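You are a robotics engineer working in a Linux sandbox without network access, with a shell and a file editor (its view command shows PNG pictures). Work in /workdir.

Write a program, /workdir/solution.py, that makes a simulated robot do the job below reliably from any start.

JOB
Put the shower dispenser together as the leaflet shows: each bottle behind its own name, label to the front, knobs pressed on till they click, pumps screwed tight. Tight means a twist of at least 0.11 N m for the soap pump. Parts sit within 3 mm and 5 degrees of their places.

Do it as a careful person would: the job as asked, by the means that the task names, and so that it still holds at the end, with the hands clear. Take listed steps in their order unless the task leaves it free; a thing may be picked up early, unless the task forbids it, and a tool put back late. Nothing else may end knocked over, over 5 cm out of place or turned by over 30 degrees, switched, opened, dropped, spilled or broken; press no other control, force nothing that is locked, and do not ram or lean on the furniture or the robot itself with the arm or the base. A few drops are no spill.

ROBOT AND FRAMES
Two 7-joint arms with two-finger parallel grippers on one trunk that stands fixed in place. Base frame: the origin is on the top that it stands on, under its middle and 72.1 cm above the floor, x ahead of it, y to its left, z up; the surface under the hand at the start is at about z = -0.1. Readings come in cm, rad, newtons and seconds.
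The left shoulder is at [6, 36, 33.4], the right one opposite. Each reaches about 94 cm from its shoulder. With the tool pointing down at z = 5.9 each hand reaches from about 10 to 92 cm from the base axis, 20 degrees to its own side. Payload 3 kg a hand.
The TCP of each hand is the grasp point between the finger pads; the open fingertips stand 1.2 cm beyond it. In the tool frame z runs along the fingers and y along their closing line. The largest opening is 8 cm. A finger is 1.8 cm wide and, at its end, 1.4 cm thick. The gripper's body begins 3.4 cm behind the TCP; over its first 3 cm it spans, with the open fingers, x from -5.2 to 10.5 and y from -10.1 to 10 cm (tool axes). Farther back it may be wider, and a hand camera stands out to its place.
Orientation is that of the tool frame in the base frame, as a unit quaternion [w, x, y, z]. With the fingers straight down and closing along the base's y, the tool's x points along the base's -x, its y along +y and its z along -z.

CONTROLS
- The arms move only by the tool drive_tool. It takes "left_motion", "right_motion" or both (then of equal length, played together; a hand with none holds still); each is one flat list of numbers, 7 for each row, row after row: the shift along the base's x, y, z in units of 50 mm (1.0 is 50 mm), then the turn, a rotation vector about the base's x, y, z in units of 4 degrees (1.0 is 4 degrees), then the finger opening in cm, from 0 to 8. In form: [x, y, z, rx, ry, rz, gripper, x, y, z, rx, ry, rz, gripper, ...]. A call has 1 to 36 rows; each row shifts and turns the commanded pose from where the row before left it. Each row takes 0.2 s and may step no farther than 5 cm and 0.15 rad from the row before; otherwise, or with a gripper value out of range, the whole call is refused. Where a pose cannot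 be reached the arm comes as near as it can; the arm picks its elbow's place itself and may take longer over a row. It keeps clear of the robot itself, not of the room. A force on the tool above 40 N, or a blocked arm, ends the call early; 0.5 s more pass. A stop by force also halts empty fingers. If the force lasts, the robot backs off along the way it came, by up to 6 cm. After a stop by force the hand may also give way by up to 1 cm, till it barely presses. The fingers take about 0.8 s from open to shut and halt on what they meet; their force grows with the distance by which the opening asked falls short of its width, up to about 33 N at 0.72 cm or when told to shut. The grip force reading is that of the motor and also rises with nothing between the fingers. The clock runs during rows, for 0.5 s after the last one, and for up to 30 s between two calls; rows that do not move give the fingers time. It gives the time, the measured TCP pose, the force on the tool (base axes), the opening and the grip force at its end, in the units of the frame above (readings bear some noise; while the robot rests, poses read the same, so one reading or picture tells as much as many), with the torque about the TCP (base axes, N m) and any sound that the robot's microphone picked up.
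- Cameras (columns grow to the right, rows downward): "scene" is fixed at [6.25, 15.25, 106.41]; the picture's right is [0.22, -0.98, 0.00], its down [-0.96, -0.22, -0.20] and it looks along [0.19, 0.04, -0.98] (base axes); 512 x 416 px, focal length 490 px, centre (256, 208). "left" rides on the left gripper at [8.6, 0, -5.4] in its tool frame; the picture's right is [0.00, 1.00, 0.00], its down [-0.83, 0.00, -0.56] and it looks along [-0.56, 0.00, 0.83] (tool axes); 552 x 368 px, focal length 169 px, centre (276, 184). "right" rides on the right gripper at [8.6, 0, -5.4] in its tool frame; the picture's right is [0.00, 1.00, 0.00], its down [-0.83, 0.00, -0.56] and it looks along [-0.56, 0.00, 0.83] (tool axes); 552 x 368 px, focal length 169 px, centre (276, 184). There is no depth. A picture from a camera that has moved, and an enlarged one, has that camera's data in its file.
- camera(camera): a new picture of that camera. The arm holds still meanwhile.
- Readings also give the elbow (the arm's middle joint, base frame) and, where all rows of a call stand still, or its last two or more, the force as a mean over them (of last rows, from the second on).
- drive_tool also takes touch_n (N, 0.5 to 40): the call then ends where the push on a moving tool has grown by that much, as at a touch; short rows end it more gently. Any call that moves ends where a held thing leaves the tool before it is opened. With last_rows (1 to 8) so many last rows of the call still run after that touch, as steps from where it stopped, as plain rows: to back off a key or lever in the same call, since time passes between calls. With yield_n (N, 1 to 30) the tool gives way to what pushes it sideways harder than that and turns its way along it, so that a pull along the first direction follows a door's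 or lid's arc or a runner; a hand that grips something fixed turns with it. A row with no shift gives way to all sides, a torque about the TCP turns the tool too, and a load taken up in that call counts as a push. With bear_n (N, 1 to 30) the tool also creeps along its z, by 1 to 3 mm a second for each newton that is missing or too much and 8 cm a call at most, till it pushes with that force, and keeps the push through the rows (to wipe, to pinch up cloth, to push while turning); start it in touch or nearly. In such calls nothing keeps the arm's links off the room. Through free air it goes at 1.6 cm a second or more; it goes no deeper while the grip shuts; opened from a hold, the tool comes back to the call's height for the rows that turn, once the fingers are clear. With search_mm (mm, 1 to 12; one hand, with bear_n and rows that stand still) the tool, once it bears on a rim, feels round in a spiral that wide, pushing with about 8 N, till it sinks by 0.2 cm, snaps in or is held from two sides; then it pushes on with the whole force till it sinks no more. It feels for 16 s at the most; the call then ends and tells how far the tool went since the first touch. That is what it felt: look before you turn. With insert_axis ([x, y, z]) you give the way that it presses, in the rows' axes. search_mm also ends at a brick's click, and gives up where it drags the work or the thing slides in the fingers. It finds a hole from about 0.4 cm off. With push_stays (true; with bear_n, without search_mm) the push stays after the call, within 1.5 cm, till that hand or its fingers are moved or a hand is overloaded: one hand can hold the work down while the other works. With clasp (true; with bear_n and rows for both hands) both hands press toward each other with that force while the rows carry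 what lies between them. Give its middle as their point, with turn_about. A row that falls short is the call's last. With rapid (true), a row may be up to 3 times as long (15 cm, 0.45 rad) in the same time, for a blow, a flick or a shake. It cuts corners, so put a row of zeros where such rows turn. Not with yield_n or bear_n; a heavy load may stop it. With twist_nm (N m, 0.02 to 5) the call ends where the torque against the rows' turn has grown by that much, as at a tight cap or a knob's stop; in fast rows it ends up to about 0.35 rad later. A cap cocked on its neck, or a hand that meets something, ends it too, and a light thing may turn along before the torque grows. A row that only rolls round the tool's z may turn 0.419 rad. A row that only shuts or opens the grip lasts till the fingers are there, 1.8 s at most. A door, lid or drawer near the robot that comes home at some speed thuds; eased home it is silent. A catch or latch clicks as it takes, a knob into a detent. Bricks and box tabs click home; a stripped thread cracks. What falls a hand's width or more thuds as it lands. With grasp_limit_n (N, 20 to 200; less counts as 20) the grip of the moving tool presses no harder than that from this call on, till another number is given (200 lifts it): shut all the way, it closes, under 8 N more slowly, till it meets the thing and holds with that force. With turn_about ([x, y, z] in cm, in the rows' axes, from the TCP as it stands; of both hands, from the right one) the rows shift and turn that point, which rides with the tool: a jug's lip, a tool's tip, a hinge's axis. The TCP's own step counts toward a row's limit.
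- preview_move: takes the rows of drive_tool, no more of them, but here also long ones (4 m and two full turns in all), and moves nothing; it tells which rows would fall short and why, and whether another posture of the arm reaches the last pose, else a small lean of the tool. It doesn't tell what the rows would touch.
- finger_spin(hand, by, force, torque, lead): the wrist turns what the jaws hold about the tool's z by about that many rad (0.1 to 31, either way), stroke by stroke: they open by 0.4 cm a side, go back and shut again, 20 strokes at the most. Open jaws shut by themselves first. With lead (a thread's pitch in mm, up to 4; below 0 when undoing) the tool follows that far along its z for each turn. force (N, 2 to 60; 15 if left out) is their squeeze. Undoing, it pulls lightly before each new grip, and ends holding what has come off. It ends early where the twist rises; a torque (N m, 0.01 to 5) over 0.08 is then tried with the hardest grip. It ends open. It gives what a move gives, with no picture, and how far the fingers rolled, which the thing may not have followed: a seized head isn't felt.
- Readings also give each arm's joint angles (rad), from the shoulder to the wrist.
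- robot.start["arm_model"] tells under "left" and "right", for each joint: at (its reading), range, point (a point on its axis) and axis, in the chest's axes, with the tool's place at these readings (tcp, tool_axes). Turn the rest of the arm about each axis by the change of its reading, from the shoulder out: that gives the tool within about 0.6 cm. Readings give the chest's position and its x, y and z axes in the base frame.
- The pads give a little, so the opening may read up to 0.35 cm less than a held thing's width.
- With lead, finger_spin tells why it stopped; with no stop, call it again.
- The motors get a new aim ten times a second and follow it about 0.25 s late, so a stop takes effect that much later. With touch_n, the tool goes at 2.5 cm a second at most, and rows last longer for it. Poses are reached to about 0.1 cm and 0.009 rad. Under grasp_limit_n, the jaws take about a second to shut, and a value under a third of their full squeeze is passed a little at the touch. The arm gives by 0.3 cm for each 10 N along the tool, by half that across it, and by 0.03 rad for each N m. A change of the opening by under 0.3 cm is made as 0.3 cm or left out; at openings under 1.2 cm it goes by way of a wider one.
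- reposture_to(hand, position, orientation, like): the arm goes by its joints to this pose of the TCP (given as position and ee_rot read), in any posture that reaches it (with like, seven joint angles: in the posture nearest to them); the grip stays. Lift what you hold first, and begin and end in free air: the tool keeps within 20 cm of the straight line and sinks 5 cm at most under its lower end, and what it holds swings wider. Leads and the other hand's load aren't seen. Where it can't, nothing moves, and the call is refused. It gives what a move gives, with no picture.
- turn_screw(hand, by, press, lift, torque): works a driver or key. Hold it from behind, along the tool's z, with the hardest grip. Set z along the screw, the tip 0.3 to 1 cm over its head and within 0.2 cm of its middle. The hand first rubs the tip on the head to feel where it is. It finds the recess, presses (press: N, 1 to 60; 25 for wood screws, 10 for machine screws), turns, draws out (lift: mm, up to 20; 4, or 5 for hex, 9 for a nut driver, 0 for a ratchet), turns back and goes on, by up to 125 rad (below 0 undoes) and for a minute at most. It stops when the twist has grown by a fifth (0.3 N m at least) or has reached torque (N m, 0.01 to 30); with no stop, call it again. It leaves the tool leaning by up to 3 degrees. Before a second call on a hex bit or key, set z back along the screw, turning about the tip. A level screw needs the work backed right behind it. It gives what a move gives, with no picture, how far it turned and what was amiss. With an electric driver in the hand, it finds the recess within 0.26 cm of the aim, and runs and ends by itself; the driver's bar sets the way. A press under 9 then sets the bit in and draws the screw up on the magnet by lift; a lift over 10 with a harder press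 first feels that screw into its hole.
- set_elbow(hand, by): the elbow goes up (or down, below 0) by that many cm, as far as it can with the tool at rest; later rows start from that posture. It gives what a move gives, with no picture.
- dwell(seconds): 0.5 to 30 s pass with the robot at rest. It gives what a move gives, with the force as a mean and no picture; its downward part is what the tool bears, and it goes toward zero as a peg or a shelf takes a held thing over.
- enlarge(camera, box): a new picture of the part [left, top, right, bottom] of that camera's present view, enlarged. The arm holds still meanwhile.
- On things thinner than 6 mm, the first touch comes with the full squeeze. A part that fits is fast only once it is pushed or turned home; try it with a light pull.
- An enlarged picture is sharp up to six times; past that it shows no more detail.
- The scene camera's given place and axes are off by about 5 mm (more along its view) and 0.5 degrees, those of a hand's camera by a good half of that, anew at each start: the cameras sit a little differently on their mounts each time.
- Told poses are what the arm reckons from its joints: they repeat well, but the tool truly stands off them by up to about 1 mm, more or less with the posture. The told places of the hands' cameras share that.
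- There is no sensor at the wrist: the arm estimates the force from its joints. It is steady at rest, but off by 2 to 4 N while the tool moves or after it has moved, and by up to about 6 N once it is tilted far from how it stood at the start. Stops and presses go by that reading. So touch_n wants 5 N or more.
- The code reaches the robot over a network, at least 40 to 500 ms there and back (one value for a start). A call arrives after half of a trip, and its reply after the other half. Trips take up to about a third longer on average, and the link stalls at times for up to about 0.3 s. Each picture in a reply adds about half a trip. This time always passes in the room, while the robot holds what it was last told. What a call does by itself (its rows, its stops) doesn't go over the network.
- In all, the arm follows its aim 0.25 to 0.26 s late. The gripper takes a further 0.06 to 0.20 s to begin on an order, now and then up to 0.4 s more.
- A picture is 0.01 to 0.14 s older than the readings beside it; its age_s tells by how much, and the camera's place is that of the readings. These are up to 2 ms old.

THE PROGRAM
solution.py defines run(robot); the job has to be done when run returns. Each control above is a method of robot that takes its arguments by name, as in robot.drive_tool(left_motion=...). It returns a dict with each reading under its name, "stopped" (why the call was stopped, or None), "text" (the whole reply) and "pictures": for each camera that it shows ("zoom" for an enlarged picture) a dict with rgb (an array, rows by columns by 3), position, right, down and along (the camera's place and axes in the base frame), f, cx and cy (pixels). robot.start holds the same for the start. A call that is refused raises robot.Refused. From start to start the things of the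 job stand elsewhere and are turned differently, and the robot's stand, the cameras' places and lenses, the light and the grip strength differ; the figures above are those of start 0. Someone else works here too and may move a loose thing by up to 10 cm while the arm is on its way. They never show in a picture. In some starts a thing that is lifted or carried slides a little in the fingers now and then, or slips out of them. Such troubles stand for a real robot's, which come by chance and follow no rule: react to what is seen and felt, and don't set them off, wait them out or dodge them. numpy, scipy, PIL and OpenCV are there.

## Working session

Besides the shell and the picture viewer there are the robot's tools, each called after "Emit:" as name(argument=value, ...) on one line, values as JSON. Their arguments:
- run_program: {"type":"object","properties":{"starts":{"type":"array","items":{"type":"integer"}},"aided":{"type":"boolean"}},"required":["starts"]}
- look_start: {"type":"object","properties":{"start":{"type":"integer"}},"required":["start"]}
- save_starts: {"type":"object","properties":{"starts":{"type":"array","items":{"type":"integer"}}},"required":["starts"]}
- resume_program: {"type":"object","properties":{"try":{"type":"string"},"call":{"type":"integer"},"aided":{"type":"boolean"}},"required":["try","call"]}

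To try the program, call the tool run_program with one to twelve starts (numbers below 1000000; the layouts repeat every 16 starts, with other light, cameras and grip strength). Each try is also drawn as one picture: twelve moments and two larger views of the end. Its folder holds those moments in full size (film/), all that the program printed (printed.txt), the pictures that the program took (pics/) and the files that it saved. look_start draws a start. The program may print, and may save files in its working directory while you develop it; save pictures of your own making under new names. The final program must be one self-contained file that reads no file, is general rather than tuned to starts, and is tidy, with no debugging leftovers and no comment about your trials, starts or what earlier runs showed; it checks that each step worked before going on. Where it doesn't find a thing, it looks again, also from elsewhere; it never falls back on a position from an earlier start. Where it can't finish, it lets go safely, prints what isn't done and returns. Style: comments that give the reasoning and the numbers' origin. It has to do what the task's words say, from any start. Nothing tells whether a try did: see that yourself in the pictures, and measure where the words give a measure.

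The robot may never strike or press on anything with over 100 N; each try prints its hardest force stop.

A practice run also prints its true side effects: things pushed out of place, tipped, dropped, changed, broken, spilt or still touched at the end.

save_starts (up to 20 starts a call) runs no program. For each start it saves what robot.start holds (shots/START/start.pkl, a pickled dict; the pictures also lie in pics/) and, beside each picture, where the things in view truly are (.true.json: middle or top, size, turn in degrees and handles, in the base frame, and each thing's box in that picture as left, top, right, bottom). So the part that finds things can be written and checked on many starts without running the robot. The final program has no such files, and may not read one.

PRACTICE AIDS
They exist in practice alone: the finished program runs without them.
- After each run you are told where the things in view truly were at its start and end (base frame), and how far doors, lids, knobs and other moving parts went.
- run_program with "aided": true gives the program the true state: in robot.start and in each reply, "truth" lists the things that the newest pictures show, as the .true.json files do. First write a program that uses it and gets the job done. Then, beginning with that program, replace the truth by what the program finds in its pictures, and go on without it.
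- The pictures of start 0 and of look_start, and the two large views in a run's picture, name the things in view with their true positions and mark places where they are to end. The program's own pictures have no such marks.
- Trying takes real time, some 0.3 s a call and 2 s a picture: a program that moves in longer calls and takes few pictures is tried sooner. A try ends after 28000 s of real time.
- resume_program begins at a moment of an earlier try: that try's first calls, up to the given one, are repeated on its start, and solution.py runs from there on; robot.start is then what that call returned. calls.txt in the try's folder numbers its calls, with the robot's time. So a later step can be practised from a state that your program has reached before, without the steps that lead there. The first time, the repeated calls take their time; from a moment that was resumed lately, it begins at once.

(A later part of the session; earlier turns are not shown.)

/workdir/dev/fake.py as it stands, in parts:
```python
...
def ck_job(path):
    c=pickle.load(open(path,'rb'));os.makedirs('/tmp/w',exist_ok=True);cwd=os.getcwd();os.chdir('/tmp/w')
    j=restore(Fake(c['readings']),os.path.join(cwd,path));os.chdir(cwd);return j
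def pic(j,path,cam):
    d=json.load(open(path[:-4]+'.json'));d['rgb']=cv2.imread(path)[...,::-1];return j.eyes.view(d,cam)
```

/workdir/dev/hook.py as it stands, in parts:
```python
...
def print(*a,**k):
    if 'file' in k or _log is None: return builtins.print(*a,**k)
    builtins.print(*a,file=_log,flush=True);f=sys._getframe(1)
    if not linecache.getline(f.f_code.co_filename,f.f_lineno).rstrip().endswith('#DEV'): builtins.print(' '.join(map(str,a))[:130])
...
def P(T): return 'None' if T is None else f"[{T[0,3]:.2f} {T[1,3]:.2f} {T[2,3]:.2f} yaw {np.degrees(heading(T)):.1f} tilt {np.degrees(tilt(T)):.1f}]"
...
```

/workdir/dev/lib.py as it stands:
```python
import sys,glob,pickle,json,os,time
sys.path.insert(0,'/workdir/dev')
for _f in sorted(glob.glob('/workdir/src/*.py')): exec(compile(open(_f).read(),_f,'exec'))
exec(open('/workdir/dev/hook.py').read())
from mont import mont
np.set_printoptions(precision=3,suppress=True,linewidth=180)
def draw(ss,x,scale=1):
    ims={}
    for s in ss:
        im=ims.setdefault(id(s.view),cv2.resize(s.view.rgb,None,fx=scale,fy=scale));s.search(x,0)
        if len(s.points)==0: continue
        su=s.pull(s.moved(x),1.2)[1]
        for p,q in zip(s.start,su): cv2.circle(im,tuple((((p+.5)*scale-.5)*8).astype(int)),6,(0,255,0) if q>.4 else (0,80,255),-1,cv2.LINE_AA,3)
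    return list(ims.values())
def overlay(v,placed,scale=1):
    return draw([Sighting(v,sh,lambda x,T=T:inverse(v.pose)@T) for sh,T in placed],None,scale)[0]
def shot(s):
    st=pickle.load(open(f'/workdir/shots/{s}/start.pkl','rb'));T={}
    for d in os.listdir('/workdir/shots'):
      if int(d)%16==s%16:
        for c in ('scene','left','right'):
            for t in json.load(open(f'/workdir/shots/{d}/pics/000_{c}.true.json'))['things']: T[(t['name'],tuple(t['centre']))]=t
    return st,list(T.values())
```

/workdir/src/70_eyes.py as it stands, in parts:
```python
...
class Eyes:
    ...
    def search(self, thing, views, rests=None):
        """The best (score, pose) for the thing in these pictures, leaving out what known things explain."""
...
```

```bash
cd /workdir/dev && ls ../runs/027_start7/pics | grep png | sed -n 20,42p | tr '\n' ' '; sed -n 50,58p ../runs/027_start7/calls.txt | cut -c1-70; cat > t9.py <<'EOF'
from fake import *
def lastpic(run,n):
    "file of the picture taken at the program's call n"
    k=sum(1 for l in open(f'{run}/trace.txt') if l.split()[0].isdigit() and int(l.split()[0])<=n and l.split()[2] in('camera','enlarge'))
    return sorted((f for f in glob.glob(f'{run}/pics/*.png') if '/000_' not in f),key=lambda f:int(os.path.basename(f).split('_')[0]))[k-1]
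def test(run,n,idx):
    R=f'../runs/027_start{run}';j=ck_job(f'{R}/ck_t{n}.pkl');t=j.kit.parts[idx]
    cam=[l for l in open(R+'/trace.txt') if l.startswith(f'{n} ')][0].split("'")[3]
    t.pose=ck_job(f'{R}/ck_0.pkl').kit.parts[idx].pose;old=t.pose
    v=pic(j,lastpic(R,n),cam)
    t0=time.time();a=j.eyes.search(t,[v]);t.pose=None;b=j.eyes.search(t,[v]);print(run,n,t.name,P(old),'with old',round(a[0],2),P(a[1]),'without',round(b[0],2),P(b[1]),round(time.time()-t0,1))
for n in (73,84,96): test(7,n,0)
test(1,84,1);test(12,94,1)
EOF
sed -n 2,5p t9.py >> fake.py; python t9.py
```

```text
053_zoom.png 057_zoom.png 058_zoom.png 059_zoom.png 060_right.png 066_right.png 070_zoom.png 084_right.png 090_zoom.png 098_right.png 104_zoom.png 114_right.png 118_zoom.png 122_right.png 124_scene.png 129_right.png 133_zoom.png 140_zoom.png 146_zoom.png 160_right.png 163_zoom.png 171_zoom.png 177_zoom.png 50 103.7 s reposture_to
51 104.0 s preview_move
52 105.8 s drive_tool
53 107.1 s dwell
54 107.5 s camera
55 114.8 s drive_tool
56 116.2 s dwell
57 116.6 s enlarge
58 118.4 s drive_tool
7 73 drip dish [17.86 -46.36 -0.68 yaw 86.7 tilt 0.0] with old 0.55 [17.81 -46.17 -0.68 yaw 86.3 tilt 0.0] without 0.51 [17.69 -48.00 -0.68 yaw 86.3 tilt 0.0] 0.3
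7 84 drip dish [17.86 -46.36 -0.68 yaw 86.7 tilt 0.0] with old 0.47 [17.82 -46.18 -0.68 yaw 86.3 tilt 0.0] without 0.46 [17.59 -49.75 -0.68 yaw 86.3 tilt 0.0] 0.2
7 96 drip dish [17.86 -46.36 -0.68 yaw 86.7 tilt 0.0] with old 0.53 [17.86 -46.46 -0.71 yaw 86.4 tilt 0.0] without 0.0 None 0.1
1 84 shampoo bottle [20.18 53.01 -0.30 yaw 101.0 tilt 0.0] with old 0.63 [20.05 53.09 -0.32 yaw 97.8 tilt 0.0] without 0.59 [20.03 53.10 -0.30 yaw 7.5 tilt 0.0] 0.3
12 94 shampoo bottle [18.70 4.04 -0.63 yaw 70.7 tilt 0.0] with old 0.68 [18.70 3.98 -0.63 yaw 70.8 tilt 0.0] without 0.65 [18.68 3.98 -0.61 yaw 70.8 tilt 0.0] 0.3
```

```bash
cd /workdir/runs && grep -n 'above 40\|overload\|40 N\|force on the tool' 027_start14/trace.txt | grep -v 'changed by as much' | cut -c1-330; sed -n 58,90p 027_start14/trace.txt | grep -v 'enlarge\|camera\|TRUTH' | cut -c1-210
```

```text
69:57 115.1 drive_tool {'right_motion': ([0.0, 0.0, 0.0, 0.0, 0.0, 0.0], 4, 0.0)} -> [25.68, -45.03, 1.12] F [-1.4, 3.8, 0.5] M [-0.25, -0.19, 0.17] w 0.2 44.1 stops so far: 1, the hardest at 40 N | stopped in row 2 (right hand): the force on the tool passed its limit at 40 N (the readings are from after the stop); the commanded
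70:58 116.5 drive_tool {'right_motion': ([0.0, 0.0, 1.51, 0.0, 0.0, 0.0], 2, 0.0), 'touch_n': 12.0} -> [25.71, -45.04, 2.64] F [-2.5, 1.6, -0.6] M [-0.1, -0.39, 0.0] w 0.2 43.4 stops so far: 1, the hardest at 40 N
71:59 119.1 drive_tool {'right_motion': ([5.53, -4.68, 18.45, 13.5, 6.39, -15.76], 9, 0.0)} -> [31.2, -49.73, 21.17] F [0.1, 1.6, -1.8] M [0.28, -0.18, 0.27] w 0.2 43.9 stops so far: 1, the hardest at 40 N
73:60 120.3 dwell {'seconds': 0.5} -> [31.21, -49.72, 21.12] F [0.1, 1.6, -1.8] M [0.29, -0.18, 0.27] w 0.2 43.4 stops so far: 1, the hardest at 40 N
75:62 123.7 reposture_to {'hand': 'right', 'position': [25.71, -17.55, 18.25]} -> [25.76, -17.52, 18.26] F [-0.3, -2.5, -0.9] M [0.28, -0.1, 0.04] w 0.2 43.1 stops so far: 1, the hardest at 40 N
78:64 129.6 drive_tool {'right_motion': ([-0.05, -0.03, -12.3, 0.13, 0.18, 0.16], 6, 0.0), 'touch_n': 12.0} -> [25.67, -17.56, 5.92] F [-2.0, -1.3, 1.1] M [0.12, -0.29, 0.05] w 0.2 43.8 stops so far: 1, the hardest at 40 N
80:65 133.3 drive_tool {'right_motion': ([-4.33, -3.68, 1.54, 0.0, 0.0, 0.0], 8, 0.0)} -> [21.35, -21.26, 7.47] F [-1.8, 0.1, -1.8] M [-0.05, -0.19, 0.07] w 0.2 44.3 stops so far: 1, the hardest at 40 N
81:66 134.6 dwell {'seconds': 0.5} -> [21.38, -21.23, 7.49] F [-2.1, 0.2, -1.4] M [-0.08, -0.22, 0.05] w 0.2 43.8 stops so far: 1, the hardest at 40 N
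83:68 137.5 drive_tool {'right_motion': ([4.29, 3.67, -1.57, 0.11, -0.12, -0.22], 8, 0.0)} -> [25.67, -17.51, 5.86] F [0.1, -0.7, -1.2] M [0.13, -0.04, 0.0] w 0.2 44.0 stops so far: 1, the hardest at 40 N
84:69 138.7 dwell {'seconds': 0.5} -> [25.66, -17.56, 5.85] F [0.2, -1.3, -0.9] M [0.17, -0.01, -0.03] w 0.2 44.6 stops so far: 1, the hardest at 40 N
86:71 140.6 drive_tool {'right_motion': ([-0.41, -0.12, -0.3, -0.47, 0.64, -0.14], 3, 0.0)} -> [25.27, -17.67, 5.59] F [-0.6, -0.3, -0.1] M [0.14, 0.11, -0.22] w 0.2 43.7 stops so far: 1, the hardest at 40 N
87:72 142.0 drive_tool {'right_motion': ([-0.02, -0.01, -0.04, 0.22, -0.46, 0.22], 3, 0.0)} -> [25.24, -17.66, 5.55] F [-1.2, -1.0, 0.1] M [0.33, -0.02, -0.1] w 0.2 43.9 stops so far: 1, the hardest at 40 N
88:73 145.0 drive_tool {'right_motion': ([0.0, 0.0, -3.06, 0.0, 0.0, 0.0], 11, 0.0), 'touch_n': 7.0} -> [25.3, -17.65, 2.46] F [-2.0, -1.5, 0.8] M [0.24, -0.16, 0.0] w 0.2 44.1 stops so far: 1, the hardest at 40 N
89:74 146.5 drive_tool {'right_motion': ([0.44, 0.07, 0.04, -0.18, 0.19, 0.31], 3, 0.0)} -> [25.69, -17.65, 2.55] F [0.2, -0.2, -0.8] M [-0.03, -0.01, -0.09] w 0.2 43.9 stops so far: 1, the hardest at 40 N
90:75 147.9 drive_tool {'right_motion': ([0.05, 0.07, -0.05, -0.17, 0.22, -0.28], 3, 0.0)} -> [25.71, -17.56, 2.43] F [-0.1, -0.2, 0.0] M [0.13, -0.09, -0.05] w 0.2 44.8 stops so far: 1, the hardest at 40 N
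91:76 149.3 drive_tool {'right_motion': ([0.03, -0.02, 0.07, 0.22, -0.41, -0.29], 3, 0.0)} -> [25.79, -17.58, 2.51] F [-1.5, -0.5, 0.3] M [0.11, -0.09, -0.06] w 0.2 44.4 stops so far: 1, the hardest at 40 N
92:77 150.7 drive_tool {'right_motion': ([0.0, 0.0, -1.16, 0.0, 0.0, 0.0], 4, 0.0), 'touch_n': 7.0} -> [25.81, -17.54, 1.99] F [-0.8, -0.3, 3.4] M [0.0, -0.11, -0.12] w 0.2 43.8 stops so far: 2, the hardest at 40 N | stopped in row 4 (right hand): the force on the tool passed its limit at 40 N (the readings are from after the st
93:78 152.5 drive_tool {'right_motion': ([0.0, 0.0, 0.0, 0.0, 0.0, 0.0], 4, 1.0)} -> [25.81, -17.54, 1.99] F [-1.2, 0.5, 0.1] M [0.06, -0.12, -0.11] w 0.99 0.2 stops so far: 2, the hardest at 40 N
94:79 154.1 drive_tool {'right_motion': ([0.0, 0.0, 3.93, 0.0, 0.0, 0.0], 4, 1.0)} -> [25.77, -17.49, 5.86] F [-0.3, -1.1, -1.6] M [0.29, -0.03, -0.09] w 0.99 0.0 stops so far: 2, the hardest at 40 N
95:80 156.1 drive_tool {'right_motion': ([-0.01, -0.03, 12.4, -0.14, -0.39, -0.16], 6, 1.0)} -> [25.85, -17.64, 18.3] F [-0.2, -0.5, -0.5] M [0.02, -0.1, -0.07] w 0.99 0.1 stops so far: 2, the hardest at 40 N
96:81 159.7 reposture_to {'hand': 'right', 'position': [22.15, -14.21, 22.3]} -> [22.14, -14.22, 22.31] F [-3.4, 2.1, 0.3] M [-0.13, -0.39, -0.22] w 0.99 0.0 stops so far: 2, the hardest at 40 N
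97:82 161.5 drive_tool {'right_motion': ([0.0, 0.0, 0.0, 0.0, 0.0, 0.0], 1, 8.0)} -> [22.2, -14.24, 22.32] F [-2.7, 2.2, -0.2] M [-0.11, -0.3, -0.12] w 7.99 0.1 stops so far: 2, the hardest at 40 N
98:83 162.9 dwell {'seconds': 0.5} -> [22.2, -14.24, 22.32] F [-2.7, 2.3, -0.2] M [-0.12, -0.3, -0.13] w 7.99 0.0 stops so far: 2, the hardest at 40 N
101:86 165.6 reposture_to {'hand': 'left', 'position': [45.45, 21.63, 34.0]} -> [45.5, 21.61, 33.97] F [-2.0, -0.9, -0.4] M [0.09, -0.04, 0.07] w 7.99 0.1 stops so far: 2, the hardest at 40 N
102:87 170.5 reposture_to {'hand': 'right', 'position': [9.86, 5.8, 16.07]} -> [9.89, 5.76, 16.06] F [-0.5, -1.3, -0.2] M [0.27, -0.22, -0.2] w 7.99 0.1 stops so far: 2, the hardest at 40 N
103:88 171.8 dwell {'seconds': 0.5} -> [9.89, 5.76, 16.06] F [-0.5, -1.3, -0.2] M [0.28, -0.24, -0.21] w 7.99 0.0 stops so far: 2, the hardest at 40 N
105:90 175.0 reposture_to {'hand': 'left', 'position': [45.82, 2.57, 48.0]} -> [45.79, 2.55, 48.01] F [0.6, 1.5, -0.2] M [-0.35, 0.29, -0.19] w 7.99 0.1 stops so far: 2, the hardest at 40 N
106:91 177.4 reposture_to {'hand': 'right', 'position': [14.71, 5.22, 27.07]} -> [14.76, 5.24, 27.13] F [-0.5, 0.3, 0.1] M [0.09, -0.21, 0.09] w 7.99 0.0 stops so far: 2, the hardest at 40 N
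107:92 179.0 reposture_to {'hand': 'right', 'position': [12.11, 5.97, 27.16]} -> [12.11, 5.92, 27.17] F [-0.6, 0.3, -0.4] M [0.03, 0.02, 0.13] w 7.99 0.1 stops so far: 2, the hardest at 40 N
109:94 180.8 drive_tool {'right_motion': ([0.0, 0.0, 0.0, 0.0, 0.0, 0.0], 1, 3.8)} -> [12.12, 5.91, 27.17] F [-0.6, 0.3, -0.5] M [0.03, 0.05, 0.12] w 3.84 0.1 stops so far: 2, the hardest at 40 N
110:95 182.1 dwell {'seconds': 0.5} -> [12.12, 5.91, 27.17] F [-0.6, 0.2, -0.5] M [0.03, 0.03, 0.14] w 3.84 0.0 stops so far: 2, the hardest at 40 N
112:97 188.9 drive_tool {'right_motion': ([-0.01, 0.06, -14.12, 0.27, 0.22, -0.06], 6, 3.8), 'touch_n': 12.0} -> [12.17, 6.03, 13.07] F [-1.0, 0.2, 0.5] M [0.11, -0.1, 0.13] w 3.84 0.0 stops so far: 2, the hardest at 40 N
113:98 190.2 dwell {'seconds': 0.5} -> [12.16, 6.02, 13.08] F [-1.0, 0.2, 0.6] M [0.12, -0.07, 0.12] w 3.84 0.1 stops so far: 2, the hardest at 40 N
115:100 192.8 drive_tool {'right_motion': ([-0.04, -0.11, 14.09, -0.4, -0.25, -0.04], 6, 3.8)} -> [12.1, 5.85, 27.21] F [-0.6, -1.0, 0.7] M [0.13, -0.1, -0.08] w 3.84 0.1 stops so far: 2, the hardest at 40 N
116:101 194.9 reposture_to {'hand': 'left', 'position': [54.85, 18.21, 48.0]} -> [54.83, 18.05, 47.99] F [-0.5, 1.2, 0.2] M [-0.28, -0.04, -0.21] w 7.99 0.0 stops so far: 2, the hardest at 40 N
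117:102 196.2 reposture_to {'hand': 'right', 'position': [11.55, 4.67, 36.29]} -> [11.59, 4.68, 36.29] F [-1.4, -2.0, 0.3] M [0.35, -0.17, 0.06] w 3.84 0.1 stops so far: 2, the hardest at 40 N
118:103 197.5 dwell {'seconds': 0.5} -> [11.59, 4.66, 36.32] F [-1.1, -1.8, 0.0] M [0.29, -0.18, 0.03] w 3.84 0.1 stops so far: 2, the hardest at 40 N
121:106 200.0 reposture_to {'hand': 'right', 'position': [12.13, -1.26, 36.1]} -> [12.15, -1.32, 36.12] F [0.4, -0.4, 0.8] M [-0.01, 0.08, -0.02] w 3.84 0.1 stops so far: 2, the hardest at 40 N
122:107 202.8 reposture_to {'hand': 'right', 'position': [9.97, 5.81, 16.07]} -> [9.97, 5.76, 16.06] F [-1.4, -0.2, -0.5] M [0.15, -0.13, -0.01] w 3.84 0.1 stops so far: 2, the hardest at 40 N
123:108 204.0 dwell {'seconds': 0.5} -> [9.97, 5.75, 16.07] F [-1.4, -0.3, -0.5] M [0.14, -0.12, -0.01] w 3.84 0.1 stops so far: 2, the hardest at 40 N
125:110 207.3 reposture_to {'hand': 'left', 'position': [45.82, 2.57, 48.0]} -> [45.77, 2.65, 48.03] F [-2.2, 1.5, 1.4] M [-0.26, -0.14, -0.2] w 7.99 0.1 stops so far: 2, the hardest at 40 N
126:111 210.2 reposture_to {'hand': 'right', 'position': [12.12, 5.95, 27.16]} -> [12.14, 5.96, 27.21] F [-0.4, 0.2, -0.5] M [0.1, -0.13, 0.12] w 3.84 0.0 stops so far: 2, the hardest at 40 N
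128:113 211.4 drive_tool {'right_motion': ([0.0, 0.0, 0.0, 0.0, 0.0, 0.0], 1, 3.8)} -> [12.14, 5.96, 27.2] F [-0.5, 0.1, -0.5] M [0.1, -0.14, 0.1] w 3.84 0.0 stops so far: 2, the hardest at 40 N
129:114 212.7 dwell {'seconds': 0.5} -> [12.14, 5.96, 27.2] F [-0.5, 0.1, -0.5] M [0.09, -0.12, 0.11] w 3.84 0.0 stops so far: 2, the hardest at 40 N
131:116 219.5 drive_tool {'right_motion': ([-0.02, -0.01, -14.15, -0.2, -0.08, 0.13], 6, 3.8), 'touch_n': 12.0} -> [12.17, 5.92, 13.01] F [-1.4, 0.1, 0.8] M [0.08, -0.25, 0.06] w 3.84 0.0 stops so far: 2, the hardest at 40 N
132:117 220.8 dwell {'seconds': 0.5} -> [12.17, 5.93, 13.02] F [-1.3, 0.1, 0.8] M [0.09, -0.24, 0.04] w 3.84 0.1 stops so far: 2, the hardest at 40 N
134:119 222.6 drive_tool {'right_motion': ([0.14, 0.06, 0.0, 0.25, 0.04, -0.11], 3, 3.8)} -> [12.3, 6.0, 13.02] F [-1.6, 0.7, 1.2] M [-0.1, -0.27, 0.04] w 3.84 0.2 stops so far: 2, the hardest at 40 N
135:120 224.9 drive_tool {'right_motion': ([0.01, -0.01, -3.05, -0.22, 0.05, -0.15], 7, 3.8), 'touch_n': 7.0} -> [12.29, 6.0, 9.93] F [-1.5, -0.5, 1.3] M [0.08, -0.36, -0.06] w 3.84 0.1 stops so far: 2, the hardest at 40 N
136:121 226.8 drive_tool {'right_motion': ([0.0, 0.0, 0.0, 0.0, 0.0, 0.0], 4, 0.0)} -> [12.28, 5.98, 9.91] F [-1.5, -0.6, 1.3] M [0.07, -0.35, -0.06] w 2.21 43.9 stops so far: 2, the hardest at 40 N
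137:122 228.9 drive_tool {'right_motion': ([0.0, 0.0, 3.1, 0.0, 0.0, 0.0], 4, 0.0), 'touch_n': 12.0} -> [12.27, 5.98, 13.01] F [-0.6, -0.3, -0.5] M [0.23, -0.14, -0.03] w 2.21 43.8 stops so far: 2, the hardest at 40 N
138:123 230.8 drive_tool {'right_motion': ([-0.13, -0.02, 14.19, 0.45, 0.12, -0.07], 6, 0.0)} -> [12.23, 5.98, 27.18] F [-1.6, 0.7, -1.9] M [0.0, -0.08, 0.13] w 2.21 44.1 stops so far: 2, the hardest at 40 N
140:124 232.1 dwell {'seconds': 0.5} -> [12.22, 5.99, 27.13] F [-1.7, 0.7, -1.8] M [0.01, -0.09, 0.13] w 2.21 43.7 stops so far: 2, the hardest at 40 N
142:126 234.7 reposture_to {'hand': 'left', 'position': [54.85, 18.21, 48.0]} -> [54.82, 18.07, 47.99] F [-1.0, 2.8, 0.5] M [-0.3, -0.08, -0.07] w 7.99 0.0 stops so far: 2, the hardest at 40 N
143:127 237.0 reposture_to {'hand': 'right', 'position': [31.19, -9.53, 27.11]} -> [31.25, -9.52, 27.1] F [-0.5, -0.8, -1.1] M [0.14, -0.16, -0.08] w 2.21 43.6 stops so far: 2, the hardest at 40 N
146:129 242.6 drive_tool {'right_motion': ([-0.06, -0.01, -11.55, 0.1, 0.11, 0.15], 5, 0.0), 'touch_n': 12.0} -> [31.17, -9.54, 15.56] F [-1.2, -1.1, 0.6] M [0.34, -0.23, 0.12] w 2.21 43.8 stops so far: 2, the hardest at 40 N
148:130 243.9 dwell {'seconds': 0.5} -> [31.18, -9.53, 15.57] F [-1.2, -1.1, 0.7] M [0.36, -0.22, 0.11] w 2.21 44.1 stops so far: 2, the hardest at 40 N
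151:133 246.2 drive_tool {'right_motion': ([0.0, -0.0, -0.41, 0.12, 0.19, -0.19], 3, 0.0)} -> [31.19, -9.52, 15.14] F [-0.6, -0.4, 0.6] M [0.16, -0.18, 0.0] w 2.21 44.2 stops so far: 2, the hardest at 40 N
152:134 247.6 drive_tool {'right_motion': ([-0.01, -0.01, 0.02, 0.05, -0.27, -0.16], 3, 0.0)} -> [31.19, -9.54, 15.13] F [-0.1, -0.5, 1.1] M [0.16, -0.22, 0.0] w 2.21 44.0 stops so far: 2, the hardest at 40 N
153:135 249.0 drive_tool {'right_motion': ([-0.01, 0.01, 0.03, -0.44, -0.09, -0.21], 3, 0.0)} -> [31.17, -9.53, 15.24] F [-0.4, -1.2, -0.4] M [0.24, -0.06, 0.05] w 2.21 44.0 stops so far: 2, the hardest at 40 N
156:137 255.1 drive_tool {'right_motion': ([0.0, 0.0, 0.0, 0.0, 0.0, 0.0], 4, 3.0999999999999996)} -> [31.19, -9.52, 10.68] F [-1.1, 0.5, -0.6] M [0.22, -0.21, 0.04] w 3.13 0.1 stops so far: 2, the hardest at 40 N
157:138 256.9 drive_tool {'right_motion': ([0.0, 0.0, 4.88, 0.0, 0.0, 0.0], 5, 3.0999999999999996)} -> [31.16, -9.53, 15.61] F [0.0, 1.0, -0.4] M [0.07, -0.14, 0.17] w 3.13 0.0 stops so far: 2, the hardest at 40 N
158:139 258.7 drive_tool {'right_motion': ([0.09, 0.01, 11.49, 0.03, 0.0, 0.23], 5, 3.0999999999999996)} -> [31.22, -9.58, 27.15] F [0.2, -0.5, -0.1] M [0.15, 0.03, -0.07] w 3.13 0.0 stops so far: 2, the hardest at 40 N
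159:140 260.2 reposture_to {'hand': 'right', 'position': [27.96, -11.6, 17.3]} -> [27.97, -11.54, 17.35] F [-1.9, -1.1, 1.3] M [0.22, -0.27, 0.01] w 3.13 0.0 stops so far: 2, the hardest at 40 N
160:141 261.6 drive_tool {'right_motion': ([0.0, 0.0, 0.0, 0.0, 0.0, 0.0], 1, 8.0)} -> [27.95, -11.61, 17.31] F [-1.5, -0.7, 1.4] M [0.25, -0.24, -0.14] w 7.99 0.1 stops so far: 2, the hardest at 40 N
161:142 262.8 dwell {'seconds': 0.5} -> [27.95, -11.6, 17.31] F [-1.5, -0.7, 1.4] M [0.25, -0.22, -0.12] w 7.99 0.1 stops so far: 2, the hardest at 40 N
164:145 265.9 reposture_to {'hand': 'right', 'position': [22.0, 13.34, 16.07]} -> [22.02, 13.36, 16.06] F [-1.5, 1.1, 0.3] M [0.1, -0.25, 0.09] w 7.99 0.0 stops so far: 2, the hardest at 40 N
165:146 267.2 dwell {'seconds': 0.5} -> [22.04, 13.34, 16.06] F [-1.6, 1.2, 0.2] M [0.09, -0.25, 0.12] w 7.99 0.0 stops so far: 2, the hardest at 40 N
167:148 269.9 reposture_to {'hand': 'left', 'position': [57.98, 35.99, 48.0]} -> [57.97, 35.97, 47.98] F [0.1, -0.4, 0.0] M [-0.09, 0.05, -0.09] w 7.99 0.1 stops so far: 2, the hardest at 40 N
168:149 271.6 reposture_to {'hand': 'right', 'position': [24.42, 13.58, 27.16]} -> [24.46, 13.57, 27.23] F [-2.3, -0.1, 0.2] M [0.21, -0.44, 0.05] w 7.99 0.1 stops so far: 2, the hardest at 40 N
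170:151 273.3 drive_tool {'right_motion': ([0.0, 0.0, 0.0, 0.0, 0.0, 0.0], 1, 3.8)} -> [24.46, 13.58, 27.2] F [-2.3, 0.0, 0.2] M [0.22, -0.44, 0.04] w 3.77 0.2 stops so far: 2, the hardest at 40 N
171:152 274.6 dwell {'seconds': 0.5} -> [24.46, 13.58, 27.2] F [-2.2, -0.1, 0.3] M [0.22, -0.46, 0.03] w 3.77 0.1 stops so far: 2, the hardest at 40 N
173:154 281.4 drive_tool {'right_motion': ([-0.04, -0.0, -14.12, 0.07, 0.15, -0.2], 6, 3.8), 'touch_n': 12.0} -> [24.38, 13.58, 13.08] F [-0.5, -2.1, -1.4] M [0.25, -0.18, 0.08] w 3.77 0.0 stops so far: 2, the hardest at 40 N
174:155 282.7 dwell {'seconds': 0.5} -> [24.38, 13.58, 13.06] F [-0.6, -2.1, -1.5] M [0.25, -0.2, 0.07] w 3.77 0.1 stops so far: 2, the hardest at 40 N
176:157 284.5 drive_tool {'right_motion': ([0.07, 0.01, 0.0, 0.02, 0.16, 0.22], 3, 3.8)} -> [24.48, 13.56, 13.07] F [-0.7, -2.6, -0.9] M [0.25, -0.15, 0.06] w 3.77 0.1 stops so far: 2, the hardest at 40 N
177:158 286.7 drive_tool {'right_motion': ([-0.03, 0.03, -3.09, -0.12, -0.36, 0.14], 7, 3.8), 'touch_n': 7.0} -> [24.45, 13.57, 9.97] F [-0.7, -1.7, 0.0] M [0.29, -0.11, -0.06] w 3.77 0.1 stops so far: 2, the hardest at 40 N
178:159 288.7 drive_tool {'right_motion': ([0.0, 0.0, 0.0, 0.0, 0.0, 0.0], 4, 0.0)} -> [24.44, 13.57, 9.98] F [-0.7, -1.7, -0.1] M [0.28, -0.11, -0.05] w 2.21 44.1 stops so far: 2, the hardest at 40 N
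179:160 290.7 drive_tool {'right_motion': ([0.0, 0.0, 3.1, 0.0, 0.0, 0.0], 4, 0.0), 'touch_n': 12.0} -> [24.45, 13.62, 13.13] F [-1.3, -1.3, 0.1] M [0.33, -0.27, 0.06] w 2.21 44.2 stops so far: 2, the hardest at 40 N
180:161 292.6 drive_tool {'right_motion': ([0.01, -0.04, 14.07, 0.0, 0.0, 0.0], 6, 0.0)} -> [24.43, 13.49, 27.15] F [-1.0, 0.4, -1.7] M [-0.13, -0.2, 0.09] w 2.21 43.9 stops so far: 2, the hardest at 40 N
182:162 293.9 dwell {'seconds': 0.5} -> [24.44, 13.5, 27.12] F [-1.0, 0.4, -1.6] M [-0.14, -0.19, 0.07] w 2.21 43.6 stops so far: 2, the hardest at 40 N
184:164 296.5 reposture_to {'hand': 'right', 'position': [32.56, -16.16, 27.16]} -> [32.58, -16.19, 27.19] F [-0.4, -0.5, 1.4] M [0.11, -0.22, -0.12] w 2.21 44.2 stops so far: 2, the hardest at 40 N
187:166 302.1 drive_tool {'right_motion': ([-0.02, 0.03, -11.59, -0.14, 0.22, 0.06], 5, 0.0), 'touch_n': 12.0} -> [32.5, -16.12, 15.59] F [0.4, -1.3, 1.3] M [0.27, -0.14, 0.16] w 2.21 44.0 stops so far: 2, the hardest at 40 N
189:167 303.4 dwell {'seconds': 0.5} -> [32.51, -16.13, 15.61] F [0.3, -1.3, 1.3] M [0.24, -0.12, 0.17] w 2.21 44.1 stops so far: 2, the hardest at 40 N
192:170 305.8 drive_tool {'right_motion': ([0.05, -0.07, -0.43, 0.06, -0.02, -0.2], 3, 0.0)} -> [32.64, -16.19, 15.18] F [-0.7, -0.5, 0.5] M [0.2, -0.11, -0.01] w 2.21 44.2 stops so far: 2, the hardest at 40 N
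193:171 307.2 drive_tool {'right_motion': ([-0.08, -0.01, -0.0, 0.06, -0.02, -0.2], 3, 0.0)} -> [32.55, -16.17, 15.15] F [-0.3, -0.7, 0.6] M [0.31, -0.1, -0.01] w 2.21 44.2 stops so far: 2, the hardest at 40 N
194:172 308.5 drive_tool {'right_motion': ([0.01, -0.03, 0.03, 0.03, -0.02, 0.38], 3, 0.0)} -> [32.55, -16.16, 15.13] F [-0.3, -0.9, 0.6] M [0.38, -0.1, -0.04] w 2.21 44.3 stops so far: 2, the hardest at 40 N
197:174 314.6 drive_tool {'right_motion': ([0.0, 0.0, 0.0, 0.0, 0.0, 0.0], 4, 3.0999999999999996)} -> [32.55, -16.19, 10.77] F [-0.1, -1.1, 1.8] M [0.22, -0.2, -0.02] w 3.13 0.1 stops so far: 2, the hardest at 40 N
198:175 316.4 drive_tool {'right_motion': ([0.0, 0.0, 4.82, 0.0, 0.0, 0.0], 5, 3.0999999999999996)} -> [32.54, -16.24, 15.58] F [-0.9, 0.6, -0.3] M [0.14, -0.2, 0.14] w 3.13 0.0 stops so far: 2, the hardest at 40 N
199:176 318.2 drive_tool {'right_motion': ([0.04, 0.05, 11.61, -0.01, -0.11, -0.11], 5, 3.0999999999999996)} -> [32.57, -16.21, 27.2] F [0.4, -0.6, 1.0] M [0.17, -0.01, 0.08] w 3.13 0.1 stops so far: 2, the hardest at 40 N
200:177 319.9 reposture_to {'hand': 'right', 'position': [27.2, -13.3, 22.3]} -> [27.26, -13.31, 22.31] F [-1.3, 0.5, 0.8] M [0.14, -0.19, 0.04] w 3.13 0.1 stops so far: 2, the hardest at 40 N
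201:178 321.4 drive_tool {'right_motion': ([0.0, 0.0, 0.0, 0.0, 0.0, 0.0], 1, 8.0)} -> [27.22, -13.29, 22.28] F [-1.6, 0.2, 0.4] M [0.19, -0.19, 0.13] w 7.99 0.0 stops so far: 2, the hardest at 40 N
202:179 322.7 dwell {'seconds': 0.5} -> [27.22, -13.29, 22.28] F [-1.5, 0.2, 0.5] M [0.17, -0.21, 0.11] w 7.99 0.0 stops so far: 2, the hardest at 40 N
205:182 327.1 reposture_to {'hand': 'right', 'position': [16.0, -55.17, 36.83]} -> [16.04, -55.19, 36.86] F [-0.5, 0.7, 1.3] M [0.11, -0.04, 0.15] w 7.99 0.1 stops so far: 2, the hardest at 40 N
206:183 329.2 reposture_to {'hand': 'right', 'position': [-1.3, -77.37, 34.0]} -> [-1.3, -77.35, 34.03] F [-1.1, 0.8, -0.1] M [0.13, -0.17, 0.04] w 7.99 0.0 stops so far: 2, the hardest at 40 N
207:184 332.0 reposture_to {'hand': 'left', 'position': [43.3, 14.91, 36.63]} -> [43.3, 14.93, 36.65] F [-0.8, 1.4, -0.3] M [-0.09, 0.03, -0.19] w 7.99 0.0 stops so far: 2, the hardest at 40 N
208:185 334.0 reposture_to {'hand': 'left', 'position': [11.54, -4.24, 16.07]} -> [11.59, -4.21, 16.02] F [0.5, 0.7, -0.6] M [-0.2, 0.01, 0.0] w 7.99 0.0 stops so far: 2, the hardest at 40 N
209:186 335.3 dwell {'seconds': 0.5} -> [-1.3, -77.37, 34.02] F [-1.4, 0.5, 0.1] M [0.15, -0.19, 0.02] w 7.99 0.1 stops so far: 2, the hardest at 40 N
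211:188 337.5 reposture_to {'hand': 'left', 'position': [21.19, -3.31, 22.3]} -> [21.25, -3.29, 22.3] F [-0.5, 0.2, 0.4] M [-0.04, 0.12, -0.28] w 7.99 0.2 stops so far: 2, the hardest at 40 N
212:189 338.7 dwell {'seconds': 0.5} -> [-1.29, -77.37, 34.02] F [-1.7, 0.5, 0.1] M [0.07, -0.22, 0.0] w 7.99 0.0 stops so far: 2, the hardest at 40 N
215:192 341.1 reposture_to {'hand': 'left', 'position': [11.69, -4.19, 16.07]} -> [11.74, -4.1, 16.03] F [-0.1, 1.2, 0.1] M [-0.08, 0.07, -0.06] w 7.99 0.0 stops so far: 2, the hardest at 40 N
216:193 342.4 dwell {'seconds': 0.5} -> [-1.3, -77.37, 34.02] F [-1.4, 0.4, 0.0] M [0.11, -0.19, 0.0] w 7.99 0.0 stops so far: 2, the hardest at 40 N
218:195 344.3 reposture_to {'hand': 'left', 'position': [21.34, -3.26, 22.3]} -> [21.42, -3.23, 22.3] F [-0.9, 0.8, 0.8] M [-0.16, 0.08, -0.12] w 7.99 0.1 stops so far: 2, the hardest at 40 N
219:196 345.5 dwell {'seconds': 0.5} -> [-1.3, -77.37, 34.02] F [-1.5, 0.4, 0.0] M [0.11, -0.18, 0.01] w 7.99 0.2 stops so far: 2, the hardest at 40 N
222:199 347.8 reposture_to {'hand': 'left', 'position': [11.66, -4.18, 16.07]} -> [11.69, -4.15, 16.06] F [0.3, 1.3, 1.4] M [-0.14, 0.11, -0.03] w 7.99 0.1 stops so far: 2, the hardest at 40 N
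223:200 349.1 dwell {'seconds': 0.5} -> [-1.3, -77.38, 34.02] F [-1.5, 0.4, 0.1] M [0.1, -0.19, 0.02] w 7.99 0.1 stops so far: 2, the hardest at 40 N
225:202 351.8 reposture_to {'hand': 'left', 'position': [21.31, -3.25, 22.3]} -> [21.28, -3.28, 22.34] F [-1.3, 1.4, -0.5] M [-0.18, -0.14, -0.15] w 7.99 0.0 stops so far: 2, the hardest at 40 N
226:203 353.1 dwell {'seconds': 0.5} -> [-1.29, -77.37, 34.02] F [-1.4, 0.4, 0.1] M [0.11, -0.19, -0.02] w 7.99 0.1 stops so far: 2, the hardest at 40 N
229:206 355.6 reposture_to {'hand': 'left', 'position': [11.69, -4.19, 16.07]} -> [11.68, -4.22, 16.06] F [-1.3, 2.4, 0.2] M [-0.4, 0.03, -0.11] w 7.99 0.0 stops so far: 2, the hardest at 40 N
230:207 356.8 dwell {'seconds': 0.5} -> [-1.26, -77.36, 34.01] F [-1.0, 0.7, 0.2] M [0.06, -0.15, -0.03] w 7.99 0.1 stops so far: 2, the hardest at 40 N
232:209 358.7 reposture_to {'hand': 'left', 'position': [21.34, -3.26, 22.3]} -> [21.27, -3.31, 22.3] F [-0.2, 0.4, 1.0] M [-0.23, 0.13, -0.22] w 7.99 0.1 stops so far: 2, the hardest at 40 N
233:210 360.0 dwell {'seconds': 0.5} -> [-1.27, -77.36, 34.01] F [-0.8, 0.7, -0.1] M [0.04, -0.13, -0.06] w 7.99 0.0 stops so far: 2, the hardest at 40 N
236:213 363.1 reposture_to {'hand': 'left', 'position': [11.68, -4.18, 16.07]} -> [11.66, -4.18, 16.04] F [-0.4, 2.2, 0.6] M [-0.2, -0.05, -0.13] w 7.99 0.1 stops so far: 2, the hardest at 40 N
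237:214 364.4 dwell {'seconds': 0.5} -> [-1.27, -77.36, 34.01] F [-0.9, 0.9, -0.1] M [0.02, -0.13, -0.07] w 7.99 0.0 stops so far: 2, the hardest at 40 N
239:216 367.2 reposture_to {'hand': 'left', 'position': [21.33, -3.25, 22.3]} -> [21.3, -3.22, 22.31] F [-0.6, 1.2, -0.3] M [-0.32, 0.03, -0.13] w 7.99 0.0 stops so far: 2, the hardest at 40 N
240:217 368.5 dwell {'seconds': 0.5} -> [-1.27, -77.36, 34.01] F [-0.7, 0.9, 0.1] M [0.03, -0.15, -0.06] w 7.99 0.1 stops so far: 2, the hardest at 40 N
243:220 370.8 reposture_to {'hand': 'left', 'position': [11.69, -4.21, 16.07]} -> [11.63, -4.23, 15.98] F [0.2, 0.0, 1.3] M [0.24, 0.04, -0.16] w 7.99 0.1 stops so far: 2, the hardest at 40 N
244:221 372.1 dwell {'seconds': 0.5} -> [-1.27, -77.36, 34.01] F [-0.8, 1.0, 0.1] M [0.04, -0.15, -0.04] w 7.99 0.0 stops so far: 2, the hardest at 40 N
246:223 374.0 reposture_to {'hand': 'left', 'position': [21.34, -3.28, 22.3]} -> [21.31, -3.27, 22.27] F [-1.1, -0.2, -0.5] M [-0.1, -0.22, -0.15] w 7.99 0.0 stops so far: 2, the hardest at 40 N
247:224 375.2 dwell {'seconds': 0.5} -> [-1.25, -77.35, 34.01] F [-0.7, 1.0, 0.1] M [0.03, -0.14, -0.04] w 7.99 0.1 stops so far: 2, the hardest at 40 N
250:227 378.4 reposture_to {'hand': 'left', 'position': [11.72, -4.16, 16.07]} -> [11.79, -4.2, 16.13] F [0.1, 0.8, -0.2] M [0.01, -0.02, -0.22] w 7.99 0.0 stops so far: 2, the hardest at 40 N
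251:228 379.7 dwell {'seconds': 0.5} -> [-1.26, -77.36, 34.01] F [-0.8, 1.2, 0.0] M [0.03, -0.17, -0.01] w 7.99 0.1 stops so far: 2, the hardest at 40 N
253:230 381.8 reposture_to {'hand': 'left', 'position': [21.37, -3.23, 22.3]} -> [21.4, -3.28, 22.32] F [0.7, 0.2, -0.5] M [0.03, 0.33, -0.27] w 7.99 0.1 stops so far: 2, the hardest at 40 N
254:231 383.0 dwell {'seconds': 0.5} -> [-1.25, -77.36, 34.0] F [-0.8, 1.2, 0.1] M [0.02, -0.16, -0.03] w 7.99 0.0 stops so far: 2, the hardest at 40 N
257:234 385.4 reposture_to {'hand': 'left', 'position': [11.71, -4.19, 16.07]} -> [11.79, -4.15, 16.11] F [-0.6, 1.3, 0.6] M [0.04, -0.14, 0.01] w 7.99 0.2 stops so far: 2, the hardest at 40 N
258:235 386.6 dwell {'seconds': 0.5} -> [-1.24, -77.36, 34.0] F [-0.8, 1.2, 0.1] M [0.06, -0.18, 0.0] w 7.99 0.1 stops so far: 2, the hardest at 40 N
46 93.6 reposture_to {'hand': 'left', 'position': [37.98, 35.99, 34.0]} -> [37.97, 35.99, 34.01] F [0.3, 0.2, 0.7] M [0.07, 0.07, -0.03] w 7.99 0.1 
47 96.7 reposture_to {'hand': 'right', 'position': [31.21, -49.69, 21.07]} -> [31.24, -49.71, 21.09] F [-0.2, 4.0, -0.8] M [-0.28, -0.03, 0.14] w 7.99 0.1 
48 None preview_move {'right_motion': ([-0.03, 0.02, -0.02, -0.02, -0.01, -0.03], 16, 8.0)} -> None F None M None w None None every row is in reach
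49 98.5 drive_tool {'right_motion': ([0.0, 0.0, 0.0, 0.0, 0.0, 0.0], 1, 1.7)} -> [31.24, -49.72, 21.09] F [-0.3, 4.0, -0.8] M [-0.26, -0.05, 0.13] w 1.7 0.0 
50 99.8 dwell {'seconds': 0.5} -> [31.24, -49.72, 21.09] F [-0.2, 4.0, -0.8] M [-0.28, -0.04, 0.13] w 1.7 0.3 
52 109.0 drive_tool {'right_motion': ([-5.51, 4.59, -18.43, -13.38, -6.6, 15.8], 9, 1.7), 'touch_n': 12.0} -> [25.8, -45.13, 2.63] F [-1.8, 1.9, -0.8] M [0.0, -0.35, 0.02] w 1.7 0.0 
53 110.2 dwell {'seconds': 0.5} -> [25.81, -45.12, 2.64] F [-1.7, 1.9, -0.8] M [0.01, -0.34, 0.02] w 1.7 0.1 
55 112.1 drive_tool {'right_motion': ([-0.1, 0.06, 0.0, 0.16, -0.21, -0.12], 3, 1.7)} -> [25.66, -45.05, 2.61] F [-2.0, 1.9, -0.8] M [-0.05, -0.2, 0.06] w 1.7 0.1 
56 113.7 drive_tool {'right_motion': ([0.05, -0.01, -1.54, -0.19, 0.31, -0.07], 4, 1.7), 'touch_n': 7.0} -> [25.68, -45.02, 1.1] F [-2.2, 3.0, -0.5] M [0.03, -0.3, -0.1] w 1.7 0.0 
57 115.1 drive_tool {'right_motion': ([0.0, 0.0, 0.0, 0.0, 0.0, 0.0], 4, 0.0)} -> [25.68, -45.03, 1.12] F [-1.4, 3.8, 0.5] M [-0.25, -0.19, 0.17] w 0.2 44.1 stops so far: 1, the hardest at 40 N | stopped in row
58 116.5 drive_tool {'right_motion': ([0.0, 0.0, 1.51, 0.0, 0.0, 0.0], 2, 0.0), 'touch_n': 12.0} -> [25.71, -45.04, 2.64] F [-2.5, 1.6, -0.6] M [-0.1, -0.39, 0.0] w 0.2 43.4 stops so far: 1, the hardest at 40 N
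59 119.1 drive_tool {'right_motion': ([5.53, -4.68, 18.45, 13.5, 6.39, -15.76], 9, 0.0)} -> [31.2, -49.73, 21.17] F [0.1, 1.6, -1.8] M [0.28, -0.18, 0.27] w 0.2 43.9 stops so far: 1, the hardest at 40 N
60 120.3 dwell {'seconds': 0.5} -> [31.21, -49.72, 21.12] F [0.1, 1.6, -1.8] M [0.29, -0.18, 0.27] w 0.2 43.4 stops so far: 1, the hardest at 40 N
62 123.7 reposture_to {'hand': 'right', 'position': [25.71, -17.55, 18.25]} -> [25.76, -17.52, 18.26] F [-0.3, -2.5, -0.9] M [0.28, -0.1, 0.04] w 0.2 43.1 stops so far: 1, the hardest at 40 N
63 None preview_move {'right_motion': ([-0.05, -0.03, -0.01, 0.13, 0.18, 0.16], 16, 0.0)} -> None F None M None w None None every row is in reach
64 129.6 drive_tool {'right_motion': ([-0.05, -0.03, -12.3, 0.13, 0.18, 0.16], 6, 0.0), 'touch_n': 12.0} -> [25.67, -17.56, 5.92] F [-2.0, -1.3, 1.1] M [0.12, -0.29, 0.05] w 0.2 43.8 stops so far: 1, the hardes
65 133.3 drive_tool {'right_motion': ([-4.33, -3.68, 1.54, 0.0, 0.0, 0.0], 8, 0.0)} -> [21.35, -21.26, 7.47] F [-1.8, 0.1, -1.8] M [-0.05, -0.19, 0.07] w 0.2 44.3 stops so far: 1, the hardest at 40 N
66 134.6 dwell {'seconds': 0.5} -> [21.38, -21.23, 7.49] F [-2.1, 0.2, -1.4] M [-0.08, -0.22, 0.05] w 0.2 43.8 stops so far: 1, the hardest at 40 N
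68 137.5 drive_tool {'right_motion': ([4.29, 3.67, -1.57, 0.11, -0.12, -0.22], 8, 0.0)} -> [25.67, -17.51, 5.86] F [0.1, -0.7, -1.2] M [0.13, -0.04, 0.0] w 0.2 44.0 stops so far: 1, the hardest at 40 N
69 138.7 dwell {'seconds': 0.5} -> [25.66, -17.56, 5.85] F [0.2, -1.3, -0.9] M [0.17, -0.01, -0.03] w 0.2 44.6 stops so far: 1, the hardest at 40 N
71 140.6 drive_tool {'right_motion': ([-0.41, -0.12, -0.3, -0.47, 0.64, -0.14], 3, 0.0)} -> [25.27, -17.67, 5.59] F [-0.6, -0.3, -0.1] M [0.14, 0.11, -0.22] w 0.2 43.7 stops so far: 1, the hardest at 40 N
72 142.0 drive_tool {'right_motion': ([-0.02, -0.01, -0.04, 0.22, -0.46, 0.22], 3, 0.0)} -> [25.24, -17.66, 5.55] F [-1.2, -1.0, 0.1] M [0.33, -0.02, -0.1] w 0.2 43.9 stops so far: 1, the hardest at 40 N
73 145.0 drive_tool {'right_motion': ([0.0, 0.0, -3.06, 0.0, 0.0, 0.0], 11, 0.0), 'touch_n': 7.0} -> [25.3, -17.65, 2.46] F [-2.0, -1.5, 0.8] M [0.24, -0.16, 0.0] w 0.2 44.1 stops so far: 1, the hardest at 40 N
74 146.5 drive_tool {'right_motion': ([0.44, 0.07, 0.04, -0.18, 0.19, 0.31], 3, 0.0)} -> [25.69, -17.65, 2.55] F [0.2, -0.2, -0.8] M [-0.03, -0.01, -0.09] w 0.2 43.9 stops so far: 1, the hardest at 40 N
75 147.9 drive_tool {'right_motion': ([0.05, 0.07, -0.05, -0.17, 0.22, -0.28], 3, 0.0)} -> [25.71, -17.56, 2.43] F [-0.1, -0.2, 0.0] M [0.13, -0.09, -0.05] w 0.2 44.8 stops so far: 1, the hardest at 40 N
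```

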